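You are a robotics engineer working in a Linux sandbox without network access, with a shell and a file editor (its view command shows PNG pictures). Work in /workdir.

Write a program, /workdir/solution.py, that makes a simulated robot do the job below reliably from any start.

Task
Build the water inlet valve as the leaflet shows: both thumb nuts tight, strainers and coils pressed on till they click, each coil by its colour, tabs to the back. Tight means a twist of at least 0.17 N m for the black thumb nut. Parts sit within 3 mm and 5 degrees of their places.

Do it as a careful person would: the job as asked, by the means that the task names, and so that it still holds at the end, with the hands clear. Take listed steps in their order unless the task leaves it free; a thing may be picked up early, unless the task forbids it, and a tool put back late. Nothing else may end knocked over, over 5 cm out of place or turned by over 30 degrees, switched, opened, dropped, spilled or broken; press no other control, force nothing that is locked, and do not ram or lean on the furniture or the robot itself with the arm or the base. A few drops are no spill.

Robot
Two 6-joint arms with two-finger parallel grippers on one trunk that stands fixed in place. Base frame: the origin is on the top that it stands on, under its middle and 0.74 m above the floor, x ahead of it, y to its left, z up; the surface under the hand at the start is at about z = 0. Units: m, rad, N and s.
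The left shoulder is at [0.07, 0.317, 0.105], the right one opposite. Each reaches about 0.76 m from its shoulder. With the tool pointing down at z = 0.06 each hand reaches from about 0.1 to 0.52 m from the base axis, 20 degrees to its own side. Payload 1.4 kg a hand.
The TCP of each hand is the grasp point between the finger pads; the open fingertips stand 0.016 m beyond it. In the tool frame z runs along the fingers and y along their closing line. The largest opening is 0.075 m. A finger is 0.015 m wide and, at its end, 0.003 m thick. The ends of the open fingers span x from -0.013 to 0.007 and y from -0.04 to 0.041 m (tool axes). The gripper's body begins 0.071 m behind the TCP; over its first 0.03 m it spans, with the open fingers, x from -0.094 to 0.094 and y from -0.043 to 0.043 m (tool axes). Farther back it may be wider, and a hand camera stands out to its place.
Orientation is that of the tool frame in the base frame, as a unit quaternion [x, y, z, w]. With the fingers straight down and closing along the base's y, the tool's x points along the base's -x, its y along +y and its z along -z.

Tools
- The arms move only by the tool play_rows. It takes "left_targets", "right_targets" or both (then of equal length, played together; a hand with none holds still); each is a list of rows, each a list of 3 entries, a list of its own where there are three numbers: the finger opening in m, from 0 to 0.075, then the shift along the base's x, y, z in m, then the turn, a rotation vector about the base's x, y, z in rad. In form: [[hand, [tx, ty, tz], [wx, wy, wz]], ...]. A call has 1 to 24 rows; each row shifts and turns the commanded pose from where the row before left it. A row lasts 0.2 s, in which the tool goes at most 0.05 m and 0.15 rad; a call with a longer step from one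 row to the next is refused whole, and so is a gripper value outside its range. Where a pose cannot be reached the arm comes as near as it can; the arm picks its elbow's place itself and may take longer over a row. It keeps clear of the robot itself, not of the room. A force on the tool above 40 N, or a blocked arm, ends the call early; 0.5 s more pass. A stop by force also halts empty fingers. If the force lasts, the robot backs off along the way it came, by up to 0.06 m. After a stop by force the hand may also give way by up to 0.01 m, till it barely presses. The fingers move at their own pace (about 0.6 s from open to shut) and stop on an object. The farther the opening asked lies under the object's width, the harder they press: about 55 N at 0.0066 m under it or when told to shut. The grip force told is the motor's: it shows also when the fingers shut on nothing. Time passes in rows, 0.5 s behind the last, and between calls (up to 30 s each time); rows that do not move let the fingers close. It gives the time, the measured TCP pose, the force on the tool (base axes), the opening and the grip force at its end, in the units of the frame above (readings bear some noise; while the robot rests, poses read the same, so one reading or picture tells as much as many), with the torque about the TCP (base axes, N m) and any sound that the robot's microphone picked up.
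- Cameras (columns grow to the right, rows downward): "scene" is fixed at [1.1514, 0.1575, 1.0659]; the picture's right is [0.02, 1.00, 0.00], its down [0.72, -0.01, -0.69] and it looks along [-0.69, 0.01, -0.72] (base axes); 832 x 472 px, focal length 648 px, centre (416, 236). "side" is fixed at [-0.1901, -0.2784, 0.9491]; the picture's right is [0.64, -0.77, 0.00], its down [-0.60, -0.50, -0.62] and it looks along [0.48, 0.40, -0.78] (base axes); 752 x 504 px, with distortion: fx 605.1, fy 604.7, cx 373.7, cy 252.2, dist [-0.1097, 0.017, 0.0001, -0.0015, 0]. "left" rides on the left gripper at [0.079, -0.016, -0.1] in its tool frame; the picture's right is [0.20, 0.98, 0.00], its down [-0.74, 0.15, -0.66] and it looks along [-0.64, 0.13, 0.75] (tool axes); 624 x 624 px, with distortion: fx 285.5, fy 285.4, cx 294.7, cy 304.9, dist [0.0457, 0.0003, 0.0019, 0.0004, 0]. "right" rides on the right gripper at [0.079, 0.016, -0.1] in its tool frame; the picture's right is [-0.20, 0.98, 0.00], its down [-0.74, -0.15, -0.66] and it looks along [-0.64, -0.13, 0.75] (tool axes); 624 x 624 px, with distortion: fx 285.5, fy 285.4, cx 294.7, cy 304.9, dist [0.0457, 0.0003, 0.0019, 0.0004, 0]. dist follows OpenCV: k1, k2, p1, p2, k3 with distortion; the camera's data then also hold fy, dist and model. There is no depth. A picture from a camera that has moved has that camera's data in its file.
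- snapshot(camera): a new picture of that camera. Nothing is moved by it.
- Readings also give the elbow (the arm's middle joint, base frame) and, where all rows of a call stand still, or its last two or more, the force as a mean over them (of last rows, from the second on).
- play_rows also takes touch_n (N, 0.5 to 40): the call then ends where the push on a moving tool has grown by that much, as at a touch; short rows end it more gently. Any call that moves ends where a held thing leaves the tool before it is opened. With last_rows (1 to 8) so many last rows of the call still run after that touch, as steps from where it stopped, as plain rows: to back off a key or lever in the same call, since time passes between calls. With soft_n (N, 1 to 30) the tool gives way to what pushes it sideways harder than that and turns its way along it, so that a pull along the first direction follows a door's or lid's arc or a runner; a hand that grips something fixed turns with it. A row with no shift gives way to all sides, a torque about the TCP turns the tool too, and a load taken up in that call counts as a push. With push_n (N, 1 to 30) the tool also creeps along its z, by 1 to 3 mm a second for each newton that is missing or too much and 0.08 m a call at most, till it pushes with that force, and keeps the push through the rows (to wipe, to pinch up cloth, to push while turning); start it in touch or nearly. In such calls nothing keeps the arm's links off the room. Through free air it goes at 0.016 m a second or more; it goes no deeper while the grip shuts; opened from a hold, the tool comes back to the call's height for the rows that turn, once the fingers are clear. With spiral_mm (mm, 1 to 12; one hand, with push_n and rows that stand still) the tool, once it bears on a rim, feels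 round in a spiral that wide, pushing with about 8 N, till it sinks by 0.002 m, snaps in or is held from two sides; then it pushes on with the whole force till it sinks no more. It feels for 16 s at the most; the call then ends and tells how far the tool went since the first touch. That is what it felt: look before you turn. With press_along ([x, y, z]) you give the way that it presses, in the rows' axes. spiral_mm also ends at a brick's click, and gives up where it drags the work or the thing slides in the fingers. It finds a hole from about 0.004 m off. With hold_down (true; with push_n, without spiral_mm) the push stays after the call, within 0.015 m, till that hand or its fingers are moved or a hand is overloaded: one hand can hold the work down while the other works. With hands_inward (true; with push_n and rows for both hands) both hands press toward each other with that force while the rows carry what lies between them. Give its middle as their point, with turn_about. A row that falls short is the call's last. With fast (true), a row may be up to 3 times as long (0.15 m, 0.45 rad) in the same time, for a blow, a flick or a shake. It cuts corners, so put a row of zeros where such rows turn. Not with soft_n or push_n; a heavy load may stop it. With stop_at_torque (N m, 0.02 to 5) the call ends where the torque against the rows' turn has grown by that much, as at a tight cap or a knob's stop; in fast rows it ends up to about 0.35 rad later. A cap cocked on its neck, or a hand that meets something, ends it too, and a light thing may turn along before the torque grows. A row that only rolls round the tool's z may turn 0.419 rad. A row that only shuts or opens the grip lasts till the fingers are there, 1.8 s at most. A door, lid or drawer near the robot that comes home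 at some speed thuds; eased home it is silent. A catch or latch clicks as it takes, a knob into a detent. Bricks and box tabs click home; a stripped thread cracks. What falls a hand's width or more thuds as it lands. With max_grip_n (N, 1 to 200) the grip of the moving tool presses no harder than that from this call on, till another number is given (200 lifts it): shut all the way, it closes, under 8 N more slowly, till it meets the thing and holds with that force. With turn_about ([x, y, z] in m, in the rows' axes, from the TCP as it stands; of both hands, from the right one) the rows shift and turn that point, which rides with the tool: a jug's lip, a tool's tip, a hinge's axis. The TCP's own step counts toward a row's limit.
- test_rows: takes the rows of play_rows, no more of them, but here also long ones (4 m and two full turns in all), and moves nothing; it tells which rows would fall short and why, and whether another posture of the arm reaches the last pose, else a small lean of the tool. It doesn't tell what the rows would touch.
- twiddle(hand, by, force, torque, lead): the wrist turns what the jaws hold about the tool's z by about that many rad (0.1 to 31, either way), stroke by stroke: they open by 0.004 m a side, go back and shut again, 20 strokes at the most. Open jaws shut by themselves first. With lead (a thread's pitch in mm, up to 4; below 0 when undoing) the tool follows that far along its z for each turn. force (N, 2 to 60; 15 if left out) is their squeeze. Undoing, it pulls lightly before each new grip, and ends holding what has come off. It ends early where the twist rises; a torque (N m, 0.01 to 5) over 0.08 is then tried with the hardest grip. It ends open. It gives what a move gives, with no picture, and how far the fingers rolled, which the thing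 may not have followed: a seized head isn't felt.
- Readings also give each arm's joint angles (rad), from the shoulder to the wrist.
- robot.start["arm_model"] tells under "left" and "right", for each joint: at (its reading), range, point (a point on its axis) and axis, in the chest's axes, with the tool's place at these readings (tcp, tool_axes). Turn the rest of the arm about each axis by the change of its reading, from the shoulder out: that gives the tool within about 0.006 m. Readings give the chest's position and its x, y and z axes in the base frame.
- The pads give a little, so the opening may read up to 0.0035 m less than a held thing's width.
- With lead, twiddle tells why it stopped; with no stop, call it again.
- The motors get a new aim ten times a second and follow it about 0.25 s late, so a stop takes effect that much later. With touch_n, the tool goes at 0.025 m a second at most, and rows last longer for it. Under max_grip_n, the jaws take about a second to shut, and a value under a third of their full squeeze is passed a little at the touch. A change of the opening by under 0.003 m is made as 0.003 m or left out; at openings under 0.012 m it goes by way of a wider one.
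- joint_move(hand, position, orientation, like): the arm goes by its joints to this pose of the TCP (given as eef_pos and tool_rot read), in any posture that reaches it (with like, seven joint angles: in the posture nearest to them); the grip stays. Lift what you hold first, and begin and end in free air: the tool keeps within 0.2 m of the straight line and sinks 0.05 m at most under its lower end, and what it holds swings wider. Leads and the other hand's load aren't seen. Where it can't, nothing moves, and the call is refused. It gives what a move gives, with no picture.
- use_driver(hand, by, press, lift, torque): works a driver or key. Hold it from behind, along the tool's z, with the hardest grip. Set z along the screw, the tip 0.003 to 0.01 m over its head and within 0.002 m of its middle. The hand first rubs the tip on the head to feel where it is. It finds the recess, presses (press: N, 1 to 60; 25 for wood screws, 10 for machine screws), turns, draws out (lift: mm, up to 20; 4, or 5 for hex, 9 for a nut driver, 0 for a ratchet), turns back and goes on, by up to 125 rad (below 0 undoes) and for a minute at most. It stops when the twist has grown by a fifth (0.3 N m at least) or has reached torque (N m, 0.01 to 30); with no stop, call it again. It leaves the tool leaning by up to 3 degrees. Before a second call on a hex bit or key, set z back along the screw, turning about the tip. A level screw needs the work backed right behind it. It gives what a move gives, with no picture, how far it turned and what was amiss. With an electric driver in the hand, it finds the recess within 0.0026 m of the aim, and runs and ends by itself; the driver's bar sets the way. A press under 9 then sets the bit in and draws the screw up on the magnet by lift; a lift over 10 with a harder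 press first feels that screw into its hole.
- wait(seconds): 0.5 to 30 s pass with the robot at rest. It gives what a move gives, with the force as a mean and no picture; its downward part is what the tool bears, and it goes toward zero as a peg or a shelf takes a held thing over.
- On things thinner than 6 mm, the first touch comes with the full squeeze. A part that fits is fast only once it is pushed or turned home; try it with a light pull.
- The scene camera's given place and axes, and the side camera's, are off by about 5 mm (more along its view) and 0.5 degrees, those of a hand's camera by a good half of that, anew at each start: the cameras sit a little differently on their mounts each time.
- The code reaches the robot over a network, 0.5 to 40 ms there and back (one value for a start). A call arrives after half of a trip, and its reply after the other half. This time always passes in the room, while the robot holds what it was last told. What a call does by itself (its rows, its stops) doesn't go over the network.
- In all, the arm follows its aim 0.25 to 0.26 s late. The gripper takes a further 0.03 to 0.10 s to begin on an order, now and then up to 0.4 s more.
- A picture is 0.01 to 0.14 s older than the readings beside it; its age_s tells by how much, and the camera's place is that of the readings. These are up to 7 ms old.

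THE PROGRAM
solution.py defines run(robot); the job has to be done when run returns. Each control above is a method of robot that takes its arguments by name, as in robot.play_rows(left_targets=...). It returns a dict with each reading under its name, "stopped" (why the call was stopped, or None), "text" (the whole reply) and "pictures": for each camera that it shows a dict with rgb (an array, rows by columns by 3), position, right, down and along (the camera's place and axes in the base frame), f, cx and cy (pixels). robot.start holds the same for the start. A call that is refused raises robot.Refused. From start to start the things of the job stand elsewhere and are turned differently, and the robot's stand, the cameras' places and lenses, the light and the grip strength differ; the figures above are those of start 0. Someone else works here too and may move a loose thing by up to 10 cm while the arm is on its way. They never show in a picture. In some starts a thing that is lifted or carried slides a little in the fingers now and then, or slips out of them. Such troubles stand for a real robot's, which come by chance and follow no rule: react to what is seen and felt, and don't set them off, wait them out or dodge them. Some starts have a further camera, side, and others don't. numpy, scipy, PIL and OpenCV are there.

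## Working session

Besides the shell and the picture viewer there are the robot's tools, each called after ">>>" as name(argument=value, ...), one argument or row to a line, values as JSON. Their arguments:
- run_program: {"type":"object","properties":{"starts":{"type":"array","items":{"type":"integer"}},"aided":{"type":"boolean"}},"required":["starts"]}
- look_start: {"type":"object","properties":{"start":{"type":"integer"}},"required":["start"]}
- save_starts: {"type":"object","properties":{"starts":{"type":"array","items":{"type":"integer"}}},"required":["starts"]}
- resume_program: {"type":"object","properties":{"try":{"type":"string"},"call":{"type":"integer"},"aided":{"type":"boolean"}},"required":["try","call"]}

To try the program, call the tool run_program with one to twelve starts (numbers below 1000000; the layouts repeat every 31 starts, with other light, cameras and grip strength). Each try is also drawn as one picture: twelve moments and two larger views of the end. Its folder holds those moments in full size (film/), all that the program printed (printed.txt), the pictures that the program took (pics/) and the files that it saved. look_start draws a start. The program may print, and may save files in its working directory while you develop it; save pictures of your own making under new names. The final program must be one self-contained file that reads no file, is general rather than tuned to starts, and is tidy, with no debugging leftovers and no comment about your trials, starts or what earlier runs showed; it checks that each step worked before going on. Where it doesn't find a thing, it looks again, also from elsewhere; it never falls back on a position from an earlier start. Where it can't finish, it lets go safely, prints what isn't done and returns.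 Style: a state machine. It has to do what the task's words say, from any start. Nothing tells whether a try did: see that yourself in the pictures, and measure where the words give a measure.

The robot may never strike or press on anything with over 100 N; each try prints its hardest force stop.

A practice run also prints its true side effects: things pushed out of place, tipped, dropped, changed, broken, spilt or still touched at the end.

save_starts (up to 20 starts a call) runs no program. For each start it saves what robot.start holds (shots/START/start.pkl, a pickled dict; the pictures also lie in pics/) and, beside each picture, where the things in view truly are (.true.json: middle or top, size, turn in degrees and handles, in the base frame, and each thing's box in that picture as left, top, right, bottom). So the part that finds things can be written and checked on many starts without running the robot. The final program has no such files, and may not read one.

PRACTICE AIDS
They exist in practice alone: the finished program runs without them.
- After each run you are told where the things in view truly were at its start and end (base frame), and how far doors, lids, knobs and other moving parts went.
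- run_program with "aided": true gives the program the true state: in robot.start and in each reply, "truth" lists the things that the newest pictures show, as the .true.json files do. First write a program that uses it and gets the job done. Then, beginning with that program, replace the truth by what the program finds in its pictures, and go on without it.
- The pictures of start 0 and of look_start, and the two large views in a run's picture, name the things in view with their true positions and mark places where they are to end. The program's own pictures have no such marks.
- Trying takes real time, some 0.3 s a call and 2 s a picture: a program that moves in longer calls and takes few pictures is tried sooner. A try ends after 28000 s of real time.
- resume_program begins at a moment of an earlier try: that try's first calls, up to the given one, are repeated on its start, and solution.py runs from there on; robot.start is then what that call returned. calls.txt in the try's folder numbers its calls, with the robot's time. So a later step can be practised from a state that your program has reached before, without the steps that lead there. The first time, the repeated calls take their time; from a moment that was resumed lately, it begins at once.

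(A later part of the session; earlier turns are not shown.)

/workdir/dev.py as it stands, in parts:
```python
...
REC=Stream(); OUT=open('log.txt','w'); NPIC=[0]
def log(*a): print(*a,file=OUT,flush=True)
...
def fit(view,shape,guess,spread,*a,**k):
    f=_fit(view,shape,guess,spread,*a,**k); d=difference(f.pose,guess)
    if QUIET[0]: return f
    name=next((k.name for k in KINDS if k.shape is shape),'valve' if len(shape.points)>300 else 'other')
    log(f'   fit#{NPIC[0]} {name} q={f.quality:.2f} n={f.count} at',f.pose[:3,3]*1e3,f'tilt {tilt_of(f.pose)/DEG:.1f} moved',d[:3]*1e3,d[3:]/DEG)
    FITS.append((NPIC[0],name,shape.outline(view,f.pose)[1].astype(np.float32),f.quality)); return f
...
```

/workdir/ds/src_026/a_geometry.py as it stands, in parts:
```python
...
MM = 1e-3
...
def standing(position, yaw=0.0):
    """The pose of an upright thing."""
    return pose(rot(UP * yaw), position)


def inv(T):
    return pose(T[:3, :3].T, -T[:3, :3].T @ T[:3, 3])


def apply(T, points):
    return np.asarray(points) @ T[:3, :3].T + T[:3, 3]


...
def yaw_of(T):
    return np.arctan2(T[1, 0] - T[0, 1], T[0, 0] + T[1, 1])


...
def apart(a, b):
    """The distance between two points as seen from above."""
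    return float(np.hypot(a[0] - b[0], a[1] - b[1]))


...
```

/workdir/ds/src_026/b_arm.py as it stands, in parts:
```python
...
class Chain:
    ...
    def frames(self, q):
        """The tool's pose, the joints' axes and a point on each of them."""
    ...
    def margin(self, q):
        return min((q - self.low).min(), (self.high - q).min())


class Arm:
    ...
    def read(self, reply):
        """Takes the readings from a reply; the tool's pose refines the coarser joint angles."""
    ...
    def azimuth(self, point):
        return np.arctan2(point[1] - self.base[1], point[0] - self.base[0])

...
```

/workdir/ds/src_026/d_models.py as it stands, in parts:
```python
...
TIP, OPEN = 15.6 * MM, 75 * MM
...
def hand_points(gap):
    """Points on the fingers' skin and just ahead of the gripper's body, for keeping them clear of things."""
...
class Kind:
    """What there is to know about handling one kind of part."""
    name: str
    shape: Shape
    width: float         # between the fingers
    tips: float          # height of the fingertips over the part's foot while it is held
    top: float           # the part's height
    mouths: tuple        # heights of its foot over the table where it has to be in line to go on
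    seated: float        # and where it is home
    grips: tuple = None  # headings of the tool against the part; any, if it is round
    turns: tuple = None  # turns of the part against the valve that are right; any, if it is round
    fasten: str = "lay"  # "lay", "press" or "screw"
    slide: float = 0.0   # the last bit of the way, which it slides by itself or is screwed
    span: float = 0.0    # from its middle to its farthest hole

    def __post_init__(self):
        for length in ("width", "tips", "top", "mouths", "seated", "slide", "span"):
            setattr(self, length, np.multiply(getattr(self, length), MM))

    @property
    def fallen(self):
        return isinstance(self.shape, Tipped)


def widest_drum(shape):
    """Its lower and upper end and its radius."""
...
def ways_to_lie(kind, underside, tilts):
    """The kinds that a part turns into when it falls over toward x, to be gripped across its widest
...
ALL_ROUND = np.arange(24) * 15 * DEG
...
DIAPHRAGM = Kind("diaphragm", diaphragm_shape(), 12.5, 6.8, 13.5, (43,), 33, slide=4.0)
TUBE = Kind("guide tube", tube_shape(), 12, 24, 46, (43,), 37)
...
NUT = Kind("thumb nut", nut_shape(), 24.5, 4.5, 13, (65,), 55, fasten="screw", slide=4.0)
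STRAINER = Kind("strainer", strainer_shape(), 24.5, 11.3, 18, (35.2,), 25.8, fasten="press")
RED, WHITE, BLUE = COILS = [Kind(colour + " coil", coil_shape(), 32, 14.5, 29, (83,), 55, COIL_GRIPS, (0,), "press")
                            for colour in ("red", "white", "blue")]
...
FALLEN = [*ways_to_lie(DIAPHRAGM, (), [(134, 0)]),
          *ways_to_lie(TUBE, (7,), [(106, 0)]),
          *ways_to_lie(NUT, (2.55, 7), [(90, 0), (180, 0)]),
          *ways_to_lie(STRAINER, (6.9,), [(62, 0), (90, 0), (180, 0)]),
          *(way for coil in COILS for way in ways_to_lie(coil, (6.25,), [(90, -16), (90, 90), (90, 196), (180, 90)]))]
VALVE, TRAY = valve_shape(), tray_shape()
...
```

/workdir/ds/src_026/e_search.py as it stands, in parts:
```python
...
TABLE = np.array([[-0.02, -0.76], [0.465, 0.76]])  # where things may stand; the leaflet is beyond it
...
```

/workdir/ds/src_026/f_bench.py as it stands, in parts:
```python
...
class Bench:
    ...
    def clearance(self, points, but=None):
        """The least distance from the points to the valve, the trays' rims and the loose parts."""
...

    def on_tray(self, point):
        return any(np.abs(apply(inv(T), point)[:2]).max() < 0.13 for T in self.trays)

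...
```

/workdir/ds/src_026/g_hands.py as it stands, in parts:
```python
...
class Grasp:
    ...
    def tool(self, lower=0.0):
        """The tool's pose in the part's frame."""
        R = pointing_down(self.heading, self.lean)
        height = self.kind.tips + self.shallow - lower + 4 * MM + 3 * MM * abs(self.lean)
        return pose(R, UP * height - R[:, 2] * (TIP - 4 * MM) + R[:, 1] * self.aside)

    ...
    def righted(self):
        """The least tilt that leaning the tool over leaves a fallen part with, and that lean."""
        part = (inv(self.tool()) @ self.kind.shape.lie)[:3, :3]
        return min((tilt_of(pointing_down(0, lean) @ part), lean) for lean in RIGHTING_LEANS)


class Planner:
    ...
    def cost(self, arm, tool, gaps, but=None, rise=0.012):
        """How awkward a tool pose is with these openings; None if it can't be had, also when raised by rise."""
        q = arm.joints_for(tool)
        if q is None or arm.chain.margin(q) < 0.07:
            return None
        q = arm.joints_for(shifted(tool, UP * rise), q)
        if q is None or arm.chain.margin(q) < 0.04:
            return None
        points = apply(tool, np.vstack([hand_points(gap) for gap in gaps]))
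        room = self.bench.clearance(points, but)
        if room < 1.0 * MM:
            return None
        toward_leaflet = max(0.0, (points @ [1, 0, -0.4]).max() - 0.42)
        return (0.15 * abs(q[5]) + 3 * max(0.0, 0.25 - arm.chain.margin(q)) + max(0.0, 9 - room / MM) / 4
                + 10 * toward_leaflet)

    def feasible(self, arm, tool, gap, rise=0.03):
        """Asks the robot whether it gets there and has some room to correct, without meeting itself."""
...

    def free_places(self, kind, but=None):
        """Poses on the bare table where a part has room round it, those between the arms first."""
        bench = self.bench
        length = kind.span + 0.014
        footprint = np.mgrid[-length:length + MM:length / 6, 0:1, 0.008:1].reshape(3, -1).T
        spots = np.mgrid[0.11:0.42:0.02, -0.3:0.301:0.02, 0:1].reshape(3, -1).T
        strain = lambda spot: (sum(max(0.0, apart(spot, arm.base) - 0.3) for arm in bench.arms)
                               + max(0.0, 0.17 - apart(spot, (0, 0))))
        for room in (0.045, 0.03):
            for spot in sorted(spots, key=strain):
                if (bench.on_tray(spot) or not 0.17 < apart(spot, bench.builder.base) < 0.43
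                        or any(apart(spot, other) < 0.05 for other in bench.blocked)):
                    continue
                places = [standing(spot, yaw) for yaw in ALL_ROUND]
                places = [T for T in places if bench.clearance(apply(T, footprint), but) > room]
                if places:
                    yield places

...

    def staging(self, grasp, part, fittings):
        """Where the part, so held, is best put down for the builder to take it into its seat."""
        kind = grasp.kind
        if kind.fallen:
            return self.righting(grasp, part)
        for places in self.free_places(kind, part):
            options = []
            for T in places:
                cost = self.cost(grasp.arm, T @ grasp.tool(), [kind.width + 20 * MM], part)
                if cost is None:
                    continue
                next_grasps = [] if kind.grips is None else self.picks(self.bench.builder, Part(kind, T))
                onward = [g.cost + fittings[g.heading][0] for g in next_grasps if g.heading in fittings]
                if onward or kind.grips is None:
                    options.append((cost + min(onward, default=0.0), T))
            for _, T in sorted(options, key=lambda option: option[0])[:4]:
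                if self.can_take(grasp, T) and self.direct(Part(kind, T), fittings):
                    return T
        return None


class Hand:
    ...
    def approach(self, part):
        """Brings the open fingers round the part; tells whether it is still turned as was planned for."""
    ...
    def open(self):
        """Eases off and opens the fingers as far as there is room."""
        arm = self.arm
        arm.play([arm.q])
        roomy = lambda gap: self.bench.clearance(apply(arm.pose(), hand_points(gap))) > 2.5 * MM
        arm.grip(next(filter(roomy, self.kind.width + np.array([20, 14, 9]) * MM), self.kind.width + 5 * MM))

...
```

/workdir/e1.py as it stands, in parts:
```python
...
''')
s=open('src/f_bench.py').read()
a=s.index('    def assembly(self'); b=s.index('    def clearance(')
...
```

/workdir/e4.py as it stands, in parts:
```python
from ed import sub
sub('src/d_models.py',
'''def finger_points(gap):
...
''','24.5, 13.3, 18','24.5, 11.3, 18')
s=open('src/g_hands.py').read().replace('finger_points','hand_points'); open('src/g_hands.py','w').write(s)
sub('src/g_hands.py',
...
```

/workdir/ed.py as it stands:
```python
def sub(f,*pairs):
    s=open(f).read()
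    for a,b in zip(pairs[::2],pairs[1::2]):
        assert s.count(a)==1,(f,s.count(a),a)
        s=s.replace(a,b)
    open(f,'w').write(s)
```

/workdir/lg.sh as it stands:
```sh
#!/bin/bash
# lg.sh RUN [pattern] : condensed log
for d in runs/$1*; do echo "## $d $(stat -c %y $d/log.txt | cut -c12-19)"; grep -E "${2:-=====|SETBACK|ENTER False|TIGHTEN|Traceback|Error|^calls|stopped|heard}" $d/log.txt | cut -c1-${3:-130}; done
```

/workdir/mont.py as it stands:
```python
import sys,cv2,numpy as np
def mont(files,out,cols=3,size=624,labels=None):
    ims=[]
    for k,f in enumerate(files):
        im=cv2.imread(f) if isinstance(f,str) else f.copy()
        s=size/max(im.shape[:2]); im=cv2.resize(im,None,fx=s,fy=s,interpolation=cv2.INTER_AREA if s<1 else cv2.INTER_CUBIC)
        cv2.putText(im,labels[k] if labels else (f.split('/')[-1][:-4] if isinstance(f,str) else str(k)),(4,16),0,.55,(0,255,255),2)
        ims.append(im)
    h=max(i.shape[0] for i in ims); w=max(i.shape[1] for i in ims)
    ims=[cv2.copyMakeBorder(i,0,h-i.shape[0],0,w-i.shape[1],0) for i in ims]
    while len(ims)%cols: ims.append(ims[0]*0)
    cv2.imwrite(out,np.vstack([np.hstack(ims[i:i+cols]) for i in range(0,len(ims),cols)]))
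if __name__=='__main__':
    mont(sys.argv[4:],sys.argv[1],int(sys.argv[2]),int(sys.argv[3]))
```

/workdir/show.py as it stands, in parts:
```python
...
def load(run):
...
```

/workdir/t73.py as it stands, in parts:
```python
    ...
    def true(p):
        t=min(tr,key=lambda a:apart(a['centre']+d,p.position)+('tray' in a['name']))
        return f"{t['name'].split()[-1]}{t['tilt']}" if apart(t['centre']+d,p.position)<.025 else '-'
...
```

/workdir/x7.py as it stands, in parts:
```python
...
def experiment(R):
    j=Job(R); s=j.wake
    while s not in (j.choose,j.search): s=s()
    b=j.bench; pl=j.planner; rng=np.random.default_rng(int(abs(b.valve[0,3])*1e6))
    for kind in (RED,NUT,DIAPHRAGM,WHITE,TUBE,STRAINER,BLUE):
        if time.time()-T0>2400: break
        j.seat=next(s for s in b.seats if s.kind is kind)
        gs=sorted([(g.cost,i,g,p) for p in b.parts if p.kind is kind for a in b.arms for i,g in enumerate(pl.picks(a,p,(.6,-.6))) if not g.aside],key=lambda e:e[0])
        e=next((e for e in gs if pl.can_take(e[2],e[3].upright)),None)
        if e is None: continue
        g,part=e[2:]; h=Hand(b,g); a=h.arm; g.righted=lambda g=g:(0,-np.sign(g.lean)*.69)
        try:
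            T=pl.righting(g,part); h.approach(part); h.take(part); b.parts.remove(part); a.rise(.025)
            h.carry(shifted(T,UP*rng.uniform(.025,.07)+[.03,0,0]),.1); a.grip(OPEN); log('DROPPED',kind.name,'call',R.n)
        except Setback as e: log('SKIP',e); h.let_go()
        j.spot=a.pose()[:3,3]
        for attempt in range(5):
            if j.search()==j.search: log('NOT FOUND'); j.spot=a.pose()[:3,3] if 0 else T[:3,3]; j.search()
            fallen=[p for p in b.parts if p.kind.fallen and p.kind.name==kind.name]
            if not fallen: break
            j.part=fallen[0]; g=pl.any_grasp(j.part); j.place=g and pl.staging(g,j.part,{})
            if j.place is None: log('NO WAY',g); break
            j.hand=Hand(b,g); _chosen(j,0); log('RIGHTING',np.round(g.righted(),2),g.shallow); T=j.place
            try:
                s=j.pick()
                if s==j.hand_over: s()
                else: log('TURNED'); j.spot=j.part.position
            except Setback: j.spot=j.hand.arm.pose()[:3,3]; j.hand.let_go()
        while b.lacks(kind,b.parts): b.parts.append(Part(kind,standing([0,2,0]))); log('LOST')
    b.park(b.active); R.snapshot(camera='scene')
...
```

View /workdir/runs/026_start46/film.png

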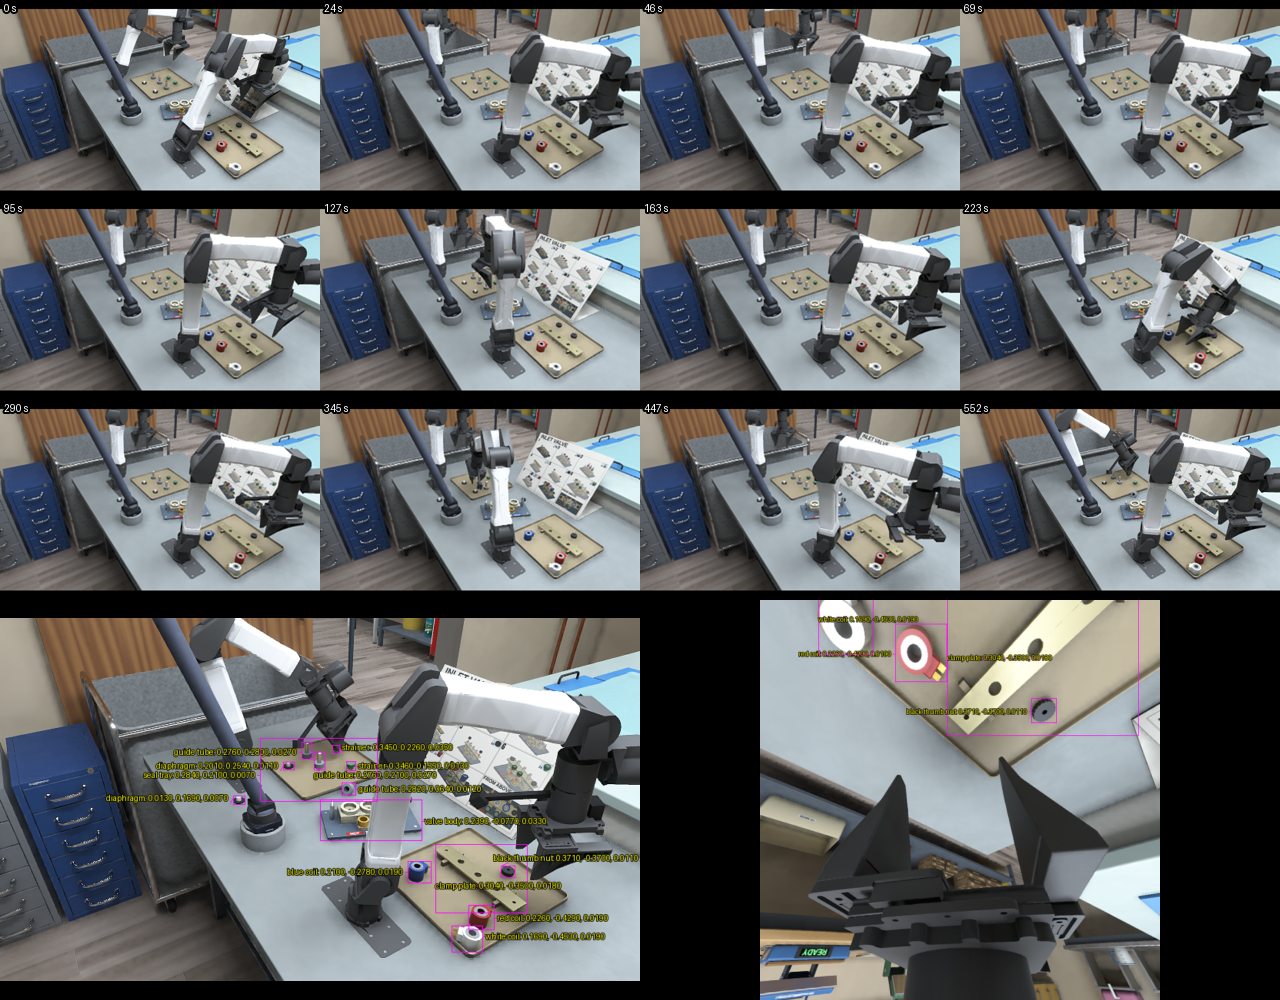

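```bash
cd /workdir && cat > t76.py <<'EOF'
import glob,json
for s in range(31):
    r={}
    for k in (s,s+31):
      for f in glob.glob(f'shots/{k}/**/*.true.json',recursive=True):
        d=json.load(open(f)); d=d if isinstance(d,list) else d.get('things',d)
        for t in d:
            if 'leaf' in t['name'] or 'tray' in t['name'] or 'body' in t['name']: r[t['name'].split()[0 if 'tray' in t['name'] else 1]]=(*t['centre'][:2],t['yaw'])
    print(s,sorted(r.items()))
EOF
python t76.py; python - <<'EOF'
import glob,pickle
from show import load
for run in ('026_start46','024_start8','024_start17','024_start26','022_start23','021_start9'):
    try: REC,FITS,S=load(run)
    except Exception as e: print(run,e); continue
    print(run,{(tuple(t['centre']),t['yaw']) for r in REC if isinstance(r[2],dict) for t in r[2].get('truth',[]) if 'leaf' in t['name']})
EOF
```

```text
0 [('body', (0.334, 0.183, -162.0)), ('seal', (0.334, 0.46, -90.0))]
1 [('body', (0.25, 0.189, -158.0)), ('leaflet', (0.587, 0.201, -91.0))]
2 [('body', (0.261, -0.078, 34.0)), ('coil', (0.284, -0.35, -90.0))]
3 [('body', (0.323, 0.203, -145.0)), ('seal', (0.334, 0.46, -90.0))]
4 [('body', (0.271, 0.192, 5.0)), ('seal', (0.334, 0.46, -90.0))]
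5 [('body', (0.253, 0.169, -21.0)), ('seal', (0.334, 0.46, -90.0))]
6 [('body', (0.303, 0.199, -7.0)), ('seal', (0.334, 0.46, -90.0))]
7 [('body', (0.262, 0.178, 43.0)), ('coil', (0.334, -0.1, -90.0))]
8 [('body', (0.251, -0.08, -149.0)), ('coil', (0.278, -0.346, -88.0))]
9 [('body', (0.232, -0.053, 178.0)), ('coil', (0.284, -0.35, -90.0))]
10 [('body', (0.339, 0.162, 22.0)), ('seal', (0.334, 0.46, -90.0))]
11 [('body', (0.241, 0.197, 24.0)), ('coil', (0.334, -0.1, -90.0))]
12 [('body', (0.317, 0.175, 16.0)), ('seal', (0.334, 0.46, -90.0))]
13 [('body', (0.318, 0.178, 17.0)), ('coil', (0.334, -0.1, -90.0))]
14 [('body', (0.304, 0.185, 29.0)), ('coil', (0.334, -0.1, -90.0))]
15 [('body', (0.239, -0.077, -23.0)), ('coil', (0.284, -0.35, -90.0))]
16 [('body', (0.252, 0.184, 150.0)), ('coil', (0.334, -0.1, -90.0))]
17 [('body', (0.224, -0.076, -136.0)), ('coil', (0.284, -0.35, -90.0))]
18 [('body', (0.339, 0.195, -32.0)), ('seal', (0.334, 0.46, -90.0))]
19 [('body', (0.271, -0.047, -178.0)), ('seal', (0.334, 0.26, -90.0))]
20 [('body', (0.336, 0.192, -39.0)), ('seal', (0.334, 0.46, -90.0))]
21 [('body', (0.3, 0.211, 3.0)), ('coil', (0.334, -0.1, -90.0))]
22 [('body', (0.337, 0.205, 27.0)), ('leaflet', (0.58, 0.18, -90.0))]
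23 [('body', (0.29, -0.073, -26.0)), ('coil', (0.334, -0.35, -90.0))]
24 [('body', (0.302, 0.181, -171.0)), ('coil', (0.334, -0.1, -90.0))]
25 [('body', (0.324, 0.231, -3.0)), ('coil', (0.334, -0.1, -90.0))]
26 [('body', (0.237, -0.044, -159.0)), ('coil', (0.284, -0.35, -90.0))]
27 [('body', (0.29, -0.14, -152.0)), ('coil', (0.334, -0.4, -90.0))]
28 [('body', (0.288, 0.21, 176.0)), ('leaflet', (0.592, 0.205, -91.0))]
29 [('body', (0.331, 0.211, -8.0)), ('seal', (0.334, 0.46, -90.0))]
30 [('body', (0.275, 0.199, -164.0)), ('seal', (0.334, 0.46, -90.0))]
026_start46 {((0.535, -0.098, 0.133), -91.0), ((0.561, -0.091, 0.133), -88.0), ((0.563, -0.09, 0.133), -88.0), ((0.575, -0.087, 0.136), -90.0), ((0.575, -0.088, 0.137), -90.0), ((0.57, -0.087, 0.133), -90.0)}
024_start8 list index out of range
024_start17 list index out of range
024_start26 list index out of range
022_start23 list index out of range
021_start9 list index out of range
```

```bash
cd /workdir && python - <<'EOF'
from ed import sub
s=open('src/g_hands.py').read()
a=s.index('    def free_places(self'); b=s.index('    def staging(self')
s=s[:a]+'''    def free_places(self, kind, but, strain):
        """For each spot where a part has room round it, its poses there; the least strain first."""
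        bench = self.bench
        length = kind.span + 0.014
        footprint = np.mgrid[-length:length + MM:length / 6, 0:1, 0.008:1].reshape(3, -1).T
        spots = np.mgrid[0.11:bench.far - 0.04:0.02, -0.46:0.461:0.02, 0:1].reshape(3, -1).T
        for on_tray, room in product((False, True), (0.045, 0.03)):
            for spot in sorted(spots, key=strain):
                if (bench.on_tray(spot) == on_tray and strain(spot) < 1
                        and all(apart(spot, other) > 0.05 for other in bench.blocked)):
                    places = [standing(spot, yaw) for yaw in ALL_ROUND]
                    yield [T for T in places if bench.clearance(apply(T, footprint), but) > room]

    def righting(self, grasp, part):
        """Where a fallen part is set down with the tool leaning the other way.  If that is not
        enough to stand it up, the arm can do the same once more there."""
        arm, lean = grasp.arm, grasp.righted()[1]
        strain = lambda spot: apart(spot, part.position) + (not 0.18 < apart(spot, arm.base) < 0.34)
        for places in self.free_places(grasp.kind, part, strain):
            for T in sorted(places, key=lambda T: abs(np.cos(yaw_of(T) + grasp.heading - arm.azimuth(T[:3, 3])))):
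                tools = [T @ replace(grasp, lean=way * lean).tool() for way in (1, -1)]
                if (self.bench.clearance(apply(tools[0], hand_points(OPEN)), part) > 7 * MM
                        and all(self.cost(arm, tool, [OPEN], part, 0.035) is not None for tool in tools)
                        and all(self.feasible(arm, tool, OPEN) for tool in tools)):
                    return tools[0] @ inv(grasp.tool())
        return None

    def strain(self, spot):
        """How ill a spot suits for handing a part over; 1 or more where it does not."""
        bench = self.bench
        return (sum(max(0.0, apart(spot, arm.base) - 0.3) for arm in bench.arms) + max(0.0, 0.17 - apart(spot, (0, 0)))
                + (not 0.17 < apart(spot, bench.builder.base) < 0.43))

'''+s[b:]
open('src/g_hands.py','w').write(s)
sub('src/g_hands.py','self.free_places(kind, part):','self.free_places(kind, part, self.strain):',
'''        if room < 1.0 * MM:
            return None
        toward_leaflet = max(0.0, (points @ [1, 0, -0.4]).max() - 0.42)
        return (0.15 * abs(q[5]) + 3 * max(0.0, 0.25 - arm.chain.margin(q)) + max(0.0, 9 - room / MM) / 4
                + 10 * toward_leaflet)
''','''        wrist = apply(arm.stand, arm.chain.frames(q)[2][3:]) + [0.06, 0, 0]
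        to_leaflet = self.bench.far + 0.02 - (np.vstack([points, wrist]) @ [1, 0, -0.37]).max()
        if room < 1.0 * MM or to_leaflet < 0:
            return None
        return (0.15 * abs(q[5]) + 3 * max(0.0, 0.25 - arm.chain.margin(q)) + max(0.0, 9 - room / MM) / 4
                + 10 * max(0.0, 0.06 - to_leaflet))
''')
sub('src/f_bench.py','''    def on_tray(self, point):''','''    @property
    def far(self):
        """Where the trays end; just behind that the leaflet leans back."""
        return max([T[0, 3] + 0.13 for T in self.trays], default=TABLE[1, 0])

    def on_tray(self, point):''')
sub('src/d_models.py','''          *(way for coil in COILS for way in ways_to_lie(coil, (6.25,), [(90, -16), (90, 90), (90, 196), (180, 90)]))]''',
'''          *(way for coil in COILS for way in ways_to_lie(coil, (6.25,), [(49, -90), (90, -17), (90, 197), (180, 90)]))]''')
sub('dev.py',"'valve' if len(shape.points)>300 else 'other')","'fallen' if isinstance(shape,Tipped) else 'valve' if len(shape.points)>300 else 'other')")
sub('x7.py',"T=pl.righting(g,part); h.approach(part)","T=pl.righting(g,part)\n            if T is None: log('NO PLACE'); continue\n            h.approach(part)","+[.03,0,0]","","log('NO WAY',g)","log('NO WAY',g is None)",
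"for kind in (RED,NUT,DIAPHRAGM,WHITE,TUBE,STRAINER,BLUE)","for kind in (RED,NUT,DIAPHRAGM,WHITE,TUBE,STRAINER,BLUE,NUT,STRAINER)","rng.uniform(.025,.07)","rng.uniform(.02,.05)")
EOF
cat > t77.py <<'EOF'
exec(open('/workdir/lib.py').read())
for k in FALLEN[-4:]: print(apply(k.shape.lie,[[0,0,0],[0,0,.029],[0,.031,.017]]),k.tips,k.top,k.width)
EOF
python t77.py; python t74.py '025*5*'; ./mk.sh x7.py; cp -r src ds/src_027
```

```text
[[-0.011  0.     0.013]
 [ 0.011  0.     0.032]
 [ 0.022  0.     0.   ]] 0.012919864171677294 0.04333419356323315 0.0318
[[-0.014 -0.008  0.016]
 [ 0.015 -0.008  0.016]
 [ 0.003  0.022  0.007]] 0.007331438991723907 0.03215823854576205 0.04769427194478504
[[-0.014  0.008  0.016]
 [ 0.015  0.008  0.016]
 [ 0.003 -0.022  0.007]] 0.007331438991723907 0.03215823854576205 0.04769427194478504
[[-0.     0.     0.029]
 [ 0.     0.    -0.   ]
 [ 0.031  0.     0.012]] 0.005350000000000003 0.028700000000000003 0.0318
runs/025_start50 guide tube 106 [0.391 0.346 0.001] 8 ('left', 0, 0, np.float64(14.4), 66, 0.69) (array([0.334, 0.454, 0.005]), -60) 1s
runs/025_start50 guide tube 106 [0.387 0.165 0.002] -25 ('left', 0, 0.46, np.float64(26.4), 93, 0.69) (array([0.234, 0.062, 0.001]), 30) 2s
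runs/025_start50 guide tube 106 [0.389 0.339 0.002] 8 ('left', 0, 0, np.float64(14.4), 66, 0.69) (array([0.334, 0.454, 0.005]), -60) 1s
runs/025_start50 strainer 180 [0.266 0.317 0.004] 0 ('left', 0, 0.69, np.float64(21.2), 101, -0.69) (array([0.314, 0.454, 0.006]), 120) 3s
```

>>> run_program(
  starts=[22,24,28,46],
  aided=true,
)

```text
start 22: the program ran to its end; ended at 1549 s after 2303 calls; force stops 0; side effects: none; picture: runs/027_start22/film.png
truly, at the start (base frame, m): valve body middle [0.337, 0.205, 0.033], turned 27.0 degrees; diaphragm middle [0.1, 0.484, 0.007], turned -49.0 degrees; guide tube middle [0.326, 0.53, 0.027], turned -90.0 degrees; diaphragm middle [0.256, 0.531, 0.011], turned -20.0 degrees; guide tube middle [0.326, 0.46, 0.027], turned -90.0 degrees; diaphragm middle [0.256, 0.39, 0.011], turned -90.0 degrees; guide tube middle [0.326, 0.39, 0.027], turned -90.0 degrees; clamp plate middle [0.354, -0.1, 0.018], turned -90.0 degrees; black thumb nut middle [0.421, -0.04, 0.011], turned -90.0 degrees; strainer middle [0.396, 0.475, 0.013], turned -90.0 degrees; black thumb nut middle [0.421, -0.12, 0.011], turned -90.0 degrees; strainer middle [0.396, 0.405, 0.013], turned -90.0 degrees; red coil middle [0.267, -0.119, 0.019], turned 164.0 degrees; white coil middle [0.22, -0.197, 0.019], turned 21.0 degrees; blue coil middle [0.26, -0.028, 0.019], turned -90.0 degrees; valve leaflet middle [0.58, 0.18, 0.133], turned -90.0 degrees
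truly, at the end (base frame, m): valve body middle [0.337, 0.205, 0.033], turned 27.0 degrees; diaphragm middle [0.1, 0.484, 0.007], turned -49.0 degrees; guide tube middle [0.049, -0.174, 0.011], turned 51.0 degrees; diaphragm middle [0.184, 0.168, 0.007], turned 169.0 degrees; guide tube middle [0.326, 0.46, 0.027], turned -90.0 degrees; diaphragm middle [0.256, 0.39, 0.011], turned -90.0 degrees; guide tube middle [0.326, 0.39, 0.027], turned -90.0 degrees; clamp plate middle [0.352, -0.097, 0.018], turned -91.0 degrees; black thumb nut middle [0.42, -0.038, 0.011], turned -91.0 degrees; strainer middle [0.396, 0.475, 0.013], turned -90.0 degrees; black thumb nut middle [0.385, -0.377, 0.007], turned 43.0 degrees; strainer middle [0.396, 0.405, 0.013], turned -90.0 degrees; red coil middle [0.265, -0.11, 0.019], turned 161.0 degrees; white coil middle [0.275, -0.322, 0.015], turned -101.0 degrees; blue coil middle [0.103, -0.062, 0.015], turned 170.0 degrees; seal tray middle [0.334, 0.46, 0.007], turned -90.0 degrees
~~~~~~~~^^^
  File "solution.py", line 2405, in experiment
    b.park(b.active); R.snapshot(camera='scene')
    ~~~~~~^^^^^^^^^^
  File "solution.py", line 1210, in park
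    azimuth = np.sign(arm.base[1]) * 0.6
                      ^^^^^^^^
AttributeError: 'NoneType' object has no attribute 'base'

start 24: the program ran to its end; ended at 1067 s after 671 calls; force stops 0; side effects: none; picture: runs/027_start24/film.png
truly, at the start (base frame, m): valve body middle [0.302, 0.181, 0.033], turned -171.0 degrees; diaphragm middle [0.075, 0.449, 0.007], turned -133.0 degrees; guide tube middle [0.326, 0.53, 0.027], turned -90.0 degrees; diaphragm middle [0.224, 0.449, 0.011], turned 54.0 degrees; guide tube middle [0.326, 0.46, 0.027], turned -90.0 degrees; diaphragm middle [0.256, 0.39, 0.011], turned -90.0 degrees; guide tube middle [0.326, 0.39, 0.027], turned -90.0 degrees; clamp plate middle [0.354, -0.1, 0.018], turned -90.0 degrees; black thumb nut middle [0.421, -0.04, 0.011], turned -90.0 degrees; strainer middle [0.396, 0.475, 0.013], turned -90.0 degrees; black thumb nut middle [0.421, -0.12, 0.011], turned -90.0 degrees; strainer middle [0.396, 0.405, 0.013], turned -90.0 degrees; red coil middle [0.239, -0.105, 0.019], turned -97.0 degrees; white coil middle [0.27, -0.207, 0.019], turned -94.0 degrees; blue coil middle [0.26, -0.028, 0.019], turned -90.0 degrees; coil tray middle [0.334, -0.1, 0.008], turned -90.0 degrees
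truly, at the end (base frame, m): valve body middle [0.302, 0.181, 0.033], turned -171.0 degrees; diaphragm middle [0.075, 0.449, 0.007], turned -133.0 degrees; guide tube middle [0.326, 0.53, 0.027], turned -90.0 degrees; diaphragm middle [0.224, 0.449, 0.011], turned 54.0 degrees; guide tube middle [0.208, -0.399, 0.023], turned -57.0 degrees; diaphragm middle [0.256, 0.39, 0.011], turned -90.0 degrees; guide tube middle [0.326, 0.39, 0.027], turned -90.0 degrees; clamp plate middle [0.354, -0.1, 0.018], turned -90.0 degrees; black thumb nut middle [0.421, -0.04, 0.011], turned -90.0 degrees; strainer middle [0.396, 0.475, 0.013], turned -90.0 degrees; black thumb nut middle [0.374, -0.345, 0.007], turned -39.0 degrees; strainer middle [0.396, 0.405, 0.013], turned -90.0 degrees; red coil middle [0.127, -0.096, 0.015], turned 177.0 degrees; white coil middle [0.271, -0.304, 0.015], turned -80.0 degrees; blue coil middle [0.154, 0.457, 0.02], turned 47.0 degrees; seal tray middle [0.334, 0.46, 0.007], turned -90.0 degrees
~~~~~~~~^^^
  File "solution.py", line 2405, in experiment
    b.park(b.active); R.snapshot(camera='scene')
    ~~~~~~^^^^^^^^^^
  File "solution.py", line 1210, in park
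    azimuth = np.sign(arm.base[1]) * 0.6
                      ^^^^^^^^
AttributeError: 'NoneType' object has no attribute 'base'

start 28: the program ran to its end; ended at 1367 s after 1685 calls; force stops 0; side effects: none; picture: runs/027_start28/film.png
truly, at the start (base frame, m): valve body middle [0.288, 0.21, 0.033], turned 176.0 degrees; diaphragm middle [0.141, 0.449, 0.007], turned 119.0 degrees; guide tube middle [0.326, 0.53, 0.027], turned -90.0 degrees; diaphragm middle [0.176, 0.627, 0.007], turned -169.0 degrees; guide tube middle [0.326, 0.46, 0.027], turned -90.0 degrees; diaphragm middle [0.256, 0.39, 0.011], turned -90.0 degrees; guide tube middle [0.326, 0.39, 0.027], turned -90.0 degrees; clamp plate middle [0.354, -0.1, 0.018], turned -90.0 degrees; black thumb nut middle [0.421, -0.04, 0.011], turned -90.0 degrees; strainer middle [0.396, 0.475, 0.013], turned -90.0 degrees; black thumb nut middle [0.421, -0.12, 0.011], turned -90.0 degrees; strainer middle [0.396, 0.405, 0.013], turned -90.0 degrees; red coil middle [0.26, -0.1, 0.019], turned -90.0 degrees; white coil middle [0.251, -0.163, 0.019], turned 95.0 degrees; blue coil middle [0.26, -0.028, 0.019], turned -90.0 degrees; valve leaflet middle [0.592, 0.205, 0.133], turned -91.0 degrees
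truly, at the end (base frame, m): valve body middle [0.288, 0.21, 0.033], turned 176.0 degrees; diaphragm middle [0.141, 0.449, 0.007], turned 119.0 degrees; guide tube middle [0.326, 0.53, 0.027], turned -90.0 degrees; diaphragm middle [0.089, 0.135, 0.007], turned 102.0 degrees; guide tube middle [0.219, 0.004, 0.016], turned 20.0 degrees; diaphragm middle [0.256, 0.39, 0.011], turned -90.0 degrees; guide tube middle [0.326, 0.39, 0.027], turned -90.0 degrees; clamp plate middle [0.354, -0.099, 0.018], turned -90.0 degrees; black thumb nut middle [0.394, -0.313, 0.007], turned 165.0 degrees; strainer middle [0.396, 0.475, 0.013], turned -90.0 degrees; black thumb nut middle [0.421, -0.119, 0.011], turned -90.0 degrees; strainer middle [0.431, 0.236, 0.011], turned -121.0 degrees; red coil middle [0.302, -0.132, 0.019], turned -89.0 degrees; white coil middle [0.273, -0.154, 0.019], turned 90.0 degrees; blue coil middle [0.28, -0.268, 0.015], turned 67.0 degrees; seal tray middle [0.334, 0.46, 0.007], turned -90.0 degrees

start 46: the program ran to its end; ended at 410 s after 238 calls; force stops 0; side effects: none; picture: runs/027_start46/film.png
truly, at the start (base frame, m): valve body middle [0.239, -0.077, 0.033], turned -23.0 degrees; diaphragm middle [0.201, 0.254, 0.011], turned -110.0 degrees; guide tube middle [0.276, 0.28, 0.027], turned -90.0 degrees; diaphragm middle [0.013, 0.169, 0.007], turned -59.0 degrees; guide tube middle [0.276, 0.21, 0.027], turned -90.0 degrees; diaphragm middle [0.206, 0.14, 0.011], turned -90.0 degrees; guide tube middle [0.276, 0.14, 0.027], turned -90.0 degrees; clamp plate middle [0.304, -0.35, 0.018], turned -90.0 degrees; black thumb nut middle [0.371, -0.29, 0.011], turned -90.0 degrees; strainer middle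 [0.346, 0.225, 0.013], turned -90.0 degrees; black thumb nut middle [0.371, -0.37, 0.011], turned -90.0 degrees; strainer middle [0.346, 0.155, 0.013], turned -90.0 degrees; red coil middle [0.21, -0.35, 0.019], turned -90.0 degrees; white coil middle [0.169, -0.453, 0.02], turned 35.0 degrees; blue coil middle [0.21, -0.278, 0.019], turned -90.0 degrees; coil tray middle [0.284, -0.35, 0.008], turned -90.0 degrees
truly, at the end (base frame, m): valve body middle [0.239, -0.077, 0.033], turned -23.0 degrees; diaphragm middle [0.201, 0.254, 0.011], turned -109.0 degrees; guide tube middle [0.276, 0.28, 0.027], turned -90.0 degrees; diaphragm middle [0.013, 0.169, 0.007], turned -59.0 degrees; guide tube middle [0.276, 0.21, 0.027], turned -90.0 degrees; diaphragm middle [0.206, 0.14, 0.011], turned -90.0 degrees; guide tube middle [0.278, 0.435, 0.023], turned -105.0 degrees; clamp plate middle [0.304, -0.35, 0.018], turned -90.0 degrees; black thumb nut middle [0.371, -0.29, 0.011], turned -90.0 degrees; strainer middle [0.346, 0.225, 0.013], turned -90.0 degrees; black thumb nut middle [0.371, -0.37, 0.011], turned -90.0 degrees; strainer middle [0.346, 0.155, 0.013], turned -90.0 degrees; red coil middle [0.205, -0.402, 0.024], turned -45.0 degrees; white coil middle [0.169, -0.453, 0.02], turned 35.0 degrees; blue coil middle [0.21, -0.278, 0.019], turned -90.0 degrees; coil tray middle [0.284, -0.35, 0.008], turned -90.0 degrees
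~~~~~~~~^^^
  File "solution.py", line 2405, in experiment
    b.park(b.active); R.snapshot(camera='scene')
    ~~~~~~^^^^^^^^^^
  File "solution.py", line 1210, in park
    azimuth = np.sign(arm.base[1]) * 0.6
                      ^^^^^^^^
AttributeError: 'NoneType' object has no attribute 'base'
```

```bash
cd /workdir; ./lg.sh 027 "=====|SETBACK|DROPPED|TRUTH|FALLEN|RIGHTING|TAKEN|LOWER|NO|LOST|TURNED|SKIP|stopped|SLID|END" 230 | sed -e 's/ TRUE .*//' -e 's/held \[.*//' -e 's/ at [-+0-9]* mm//' -e 's/ t [0-9.]* wall [0-9]*//' -e 's/(0, ([^)]*)),* *//g' -e 's/ F \[.*//' | tr -s ' ' | awk '{ if ($0 ~ /^(##|DROPPED|SKIP|=====)/) printf "\n%s", $0; else printf " |%s", $0 }'
```

```text
## runs/027_start22 07:35:57 | TAKEN gap 0.0312  | [174 t=248.9] play_rows {} stopped in row 7 (left hand): the held thing left the tool; the commanded pose is now the measured one ['stopped in row 7 (left hand): the held thing left the tool; the commanded pose is now the measu
SKIP the red coil slipped out of the fingers |FALLEN [] |TRUTH [] | TAKEN gap 0.0239 
DROPPED thumb nut call 215 |FALLEN [('thumb nut', 180, [385.0, -345.0, 0.0], 0)] |TRUTH []
===== thumb nut call 226 right part [ 384.63 -345.07 0.49] heading 345 lean 0.69 cost 21.16 place (array([ 390. , -352.57]), -75) |RIGHTING [ 1.76 -0.69] 0.0 | TAKEN gap 0.0232  | LOWER short -1.6 |FALLEN [('thumb nut', 90, [389.0, -359.0, 3.0], 90)] |TRUTH []
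===== thumb nut call 266 right part [ 389.27 -359.23 2.96] heading 180 lean 0.6 cost 3.69 place (array([ 390. , -351.45]), 90) |RIGHTING [ 0.28 -0.69] 0.0 | TAKEN gap 0.0236  | LOWER short -1.1 |FALLEN [] |TRUTH [] | TAKEN gap 0.0103 
DROPPED diaphragm call 314 |FALLEN [] |TRUTH [] | TAKEN gap 0.0312 
DROPPED white coil call 349 |FALLEN [('white coil', 180, [248.0, -311.0, 1.0], -87)] |TRUTH [(180, (0.241, -0.319, 0.015))]
===== white coil call 361 right part [ 247.6 -311.14 1.43] heading 0 lean -0.69 cost 21.24 place (array([ 252.9 , -309.17]), 75) |RIGHTING [1.76 0.69] 0.0 | TAKEN gap 0.0312  | LOWER short 0.1 |FALLEN [('white coil', 90, [293.0, -331.0, 1.0], 78)] |TRUTH [(90, (0.281, -0.331, 0.015))]
===== white coil call 394 right part [ 293.12 -331.45 0.63] heading 0 lean -0.6 cost 3.89 place (array([ 293.27, -307.81]), 75) |RIGHTING [0.28 0.69] 0.0 | TAKEN gap 0.0395  | LOWER short -0.0 |FALLEN [] |TRUTH [] | TAKEN gap 0.011 
DROPPED guide tube call 445 |FALLEN [('guide tube', 106, [179.0, 102.0, 2.0], -15)] |TRUTH [(106, (0.198, 0.102, 0.012))]
===== guide tube call 470 right part [178.95 101.64 2.1 ] heading 0 lean -0.6 cost 7.01 place (array([121.92, -96.81]), 15) |RIGHTING [0.56 0.69] 0.0 | TAKEN gap 0.0281  |SETBACK in hand_over: the right arm was stopped on its way [call 486 pic 80]  |FALLEN [('guide tube', 106, [158.0, 41.0, 3.0], -159)] |TRUTH [(106, (0.146, 0.035, 0.012))]
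===== guide tube call 564 right part [157.61 41.12 2.53] heading 180 lean 0.23 cost 11.30 place (array([ 100.67, -120. ]), 180) |RIGHTING [ 0.93 -0.69] 0.0 | TAKEN gap 0.0277  | LOWER short 3.5 |FALLEN [('guide tube', 106, [78.0, -164.0, 2.0], 149)] |TRUTH [(106, (0.061, -0.153, 0.012))]
===== guide tube call 941 right part [ 78.07 -163.7 1.87] heading 315 lean -0.23 cost 29.79 place (array([ 124.11, -120. ]), 45) |RIGHTING [1.19 0.69] 0.006 | TAKEN gap 0.0293  | [952 t=1020.2] play_rows {} stopped in row 6 (right hand): the held thing left the tool; the commanded pose is now the measured one ['stopped in row 6 (right hand): the held thing left the tool; the commanded pose is now the me |SETBACK in pick: the guide tube slipped out of the fingers [call 952 pic 93]  |FALLEN [('guide tube', 106, [64.0, -188.0, 1.0], 139)] |TRUTH [(105, (0.049, -0.174, 0.011))] |NO WAY True |NO PLACE | TAKEN gap 0.0312 
DROPPED blue coil call 2053 |FALLEN [('blue coil', 90, [69.0, 76.0, 3.0], 151)] |TRUTH [(90, (0.069, 0.072, 0.015))]
===== blue coil call 2104 right part [69.24 75.98 3.41] heading 0 lean -0.23 cost 8.00 place (array([139.24, -57.52]), 15) |RIGHTING [0.65 0.69] 0.0 | TAKEN gap 0.0395  | LOWER short 2.3 |FALLEN [] |TRUTH [] | TAKEN gap 0.0239 
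DROPPED thumb nut call 2163 |FALLEN [('thumb nut', 180, [388.0, -382.0, 2.0], 0)] |TRUTH []
===== thumb nut call 2176 right part [ 387.63 -381.86 1.86] heading 15 lean 0.69 cost 21.22 place (array([ 388.08, -387.18]), 60) |RIGHTING [ 1.76 -0.69] 0.0 | TAKEN gap 0.0232  | LOWER short -1.9 |FALLEN [('thumb nut', 90, [390.0, -378.0, 3.0], -109)] |TRUTH []
===== thumb nut call 2216 right part [ 390.43 -378.46 3.1 ] heading 0 lean -0.69 cost 3.17 place (array([ 387.67, -388.7 ]), -105) |RIGHTING [0.19 0.69] 0.0 | TAKEN gap 0.0239  | LOWER short -2.2 |FALLEN [] |TRUTH [] |NO PLACE
## runs/027_start24 07:24:26 | TAKEN gap 0.031 
DROPPED red coil call 148 |FALLEN [('red coil', 90, [139.0, -79.0, 0.0], 9)] |TRUTH [(90, (0.147, -0.071, 0.015))]
===== red coil call 170 right part [139.44 -78.84 0.28] heading 0 lean -0.46 cost 5.56 place (array([ 141.6, -100. ]), 0) |RIGHTING [0.42 0.69] 0.0 | TAKEN gap 0.0394  | LOWER short 1.4 |FALLEN [] |TRUTH [] | TAKEN gap 0.0241 
DROPPED thumb nut call 252 |FALLEN [('thumb nut', 180, [370.0, -352.0, 1.0], 0)] |TRUTH []
===== thumb nut call 265 right part [ 370.04 -352.48 1.5 ] heading 0 lean 0.69 cost 21.16 place (array([ 370. , -352.57]), -90) |RIGHTING [ 1.76 -0.69] 0.0 | TAKEN gap 0.0241  | LOWER short 0.8 |FALLEN [('thumb nut', 90, [362.0, -361.0, 3.0], 91)] |TRUTH []
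===== thumb nut call 304 right part [ 361.97 -360.77 2.97] heading 0 lean -0.6 cost 3.83 place (array([ 367.79, -388.26]), -105) |RIGHTING [0.28 0.69] 0.0 | TAKEN gap 0.0235  | LOWER short 0.1 |FALLEN [] |TRUTH [] |NO PLACE | TAKEN gap 0.0307 
DROPPED white coil call 371 |FALLEN [('white coil', 90, [277.0, -279.0, 0.0], -72)] |TRUTH [(90, (0.29, -0.278, 0.015))]
===== white coil call 383 right part [ 277.37 -279.3 0.41] heading 0 lean -0.6 cost 3.49 place (array([ 270. , -287.38]), 90) |RIGHTING [0.28 0.69] 0.0 | TAKEN gap 0.0394  | LOWER short 0.6 |FALLEN [] |TRUTH [] | TAKEN gap 0.011 
DROPPED guide tube call 441 |FALLEN [('guide tube', 106, [155.0, 99.0, 2.0], -29)] |TRUTH [(106, (0.178, 0.091, 0.012))]
===== guide tube call 460 right part [155.45 98.87 2.45] heading 180 lean 0.6 cost 6.94 place (array([ 213.19, -368.08]), 75) |RIGHTING [ 0.56 -0.69] 0.0 | TAKEN gap 0.0281  | LOWER short 1.2 |FALLEN [] |TRUTH [] |NO PLACE | TAKEN gap 0.0302 
DROPPED blue coil call 593 |FALLEN [('blue coil', 90, [150.0, 464.0, 6.0], 136)] |TRUTH [(90, (0.154, 0.457, 0.02))] |NO WAY False | TAKEN gap 0.0238 
DROPPED thumb nut call 627 |FALLEN [] |TRUTH [] |NO PLACE
## runs/027_start28 07:31:21
SKIP the red coil is no longer where it was |FALLEN [] |TRUTH [] | TAKEN gap 0.0236 
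DROPPED thumb nut call 177 |FALLEN [('thumb nut', 180, [388.0, -327.0, 2.0], 0)] |TRUTH []
===== thumb nut call 189 right part [ 388.46 -326.64 1.78] heading 0 lean 0.69 cost 21.15 place (array([ 390. , -312.57]), -90) |RIGHTING [ 1.76 -0.69] 0.0 | TAKEN gap 0.0236  | LOWER short -0.5 |FALLEN [] |TRUTH [] | TAKEN gap 0.01 
DROPPED diaphragm call 238 |FALLEN [('diaphragm', 134, [-22.0, 10.0, 3.0], 91)] |TRUTH [] |NO WAY True | TAKEN gap 0.0311  | [1246 t=564.0] play_rows {} stopped in row 6 (right hand): the held thing left the tool; the commanded pose is now the measured one ['stopped in row 6 (right hand): the held thing left the tool; the commanded pose is now the me
SKIP the white coil slipped out of the fingers |FALLEN [] |TRUTH [] | TAKEN gap 0.0109 
DROPPED guide tube call 1276 |FALLEN [('guide tube', 106, [180.0, 82.0, 2.0], 0)] |TRUTH [(106, (0.201, 0.087, 0.012))]
===== guide tube call 1314 left part [180.07 82.45 2.2 ] heading 0 lean -0.69 cost 5.95 place (array([142.87, 100. ]), 0) |RIGHTING [0.47 0.69] 0.0 |SETBACK in pick: the guide tube is no longer where it was [call 1320 pic 60]  |FALLEN [('guide tube', 106, [180.0, 85.0, 3.0], 2)] |TRUTH [(106, (0.201, 0.087, 0.012))]
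===== guide tube call 1360 left part [180.25 84.7 2.7 ] heading 0 lean -0.69 cost 8.92 place (array([142.87, 100. ]), 0) |RIGHTING [0.47 0.69] 0.0 |SETBACK in pick: the guide tube is no longer where it was [call 1366 pic 65]  |FALLEN [('guide tube', 106, [180.0, 84.0, 4.0], 3)] |TRUTH [(106, (0.201, 0.087, 0.012))]
===== guide tube call 1391 right part [179.84 84.37 3.6 ] heading 0 lean -0.23 cost 11.58 place (array([119.02, -77.58]), 15) |RIGHTING [0.93 0.69] 0.0 | TAKEN gap 0.0279  |SETBACK in hand_over: the right arm was stopped on its way [call 1405 pic 71]  |FALLEN [] |TRUTH [(106, (0.219, 0.004, 0.016))] |NOT FOUND |FALLEN [('guide tube', 106, [212.0, -21.0, 4.0], 91)] |TRUTH [(106, (0.219, 0.004, 0.016))] |NO WAY False | TAKEN gap 0.0233 
DROPPED strainer call 1477 |FALLEN [('strainer', 180, [109.0, 76.0, 2.0], 0)] |TRUTH [(180, (0.113, 0.083, 0.009))]
===== strainer call 1506 right part [109.22 76.43 2.26] heading 75 lean 0.69 cost 21.15 place (array([ 102.57, -120. ]), -75) |RIGHTING [ 1.76 -0.69] 0.0 | TAKEN gap 0.0233  | LOWER short 5.6 |FALLEN [] |TRUTH [] | TAKEN gap 0.0309 
DROPPED blue coil call 1581 |FALLEN [] |TRUTH [] | TAKEN gap 0.0231 
DROPPED thumb nut call 1613 |FALLEN [] |TRUTH [] | TAKEN gap 0.0231 
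DROPPED strainer call 1665 |FALLEN [] |TRUTH [(62, (0.431, 0.236, 0.011))] |NOT FOUND |FALLEN [] |TRUTH [(62, (0.431, 0.236, 0.011))] |LOST |END guide tube [0.219, 0.004, 0.016] 106 [-0.009, 0.041] |END strainer [0.431, 0.236, 0.011] 62 [-0.008, 0.03]
## runs/027_start46 07:11:44 | TAKEN gap 0.0308 
DROPPED red coil call 151 |FALLEN [('red coil', 90, [199.0, -397.0, 2.0], -135)] |TRUTH [(90, (0.205, -0.402, 0.024))] |NO WAY False |NO PLACE |NO PLACE |NO PLACE | TAKEN gap 0.0108 
DROPPED guide tube call 187 |FALLEN [('guide tube', 106, [299.0, 372.0, 2.0], -44)] |TRUTH [(106, (0.307, 0.361, 0.012))]
===== guide tube call 198 left part [299.08 371.8 2.39] heading 0 lean -0.46 cost 13.72 place (array([298.41, 405.44]), -60) |RIGHTING [0.7 0.69] 0.006 | TAKEN gap 0.0278  | LOWER short -0.3 |FALLEN [] |TRUTH [] |NO PLACE |NO PLACE |NO PLACE |NO PLACE
```

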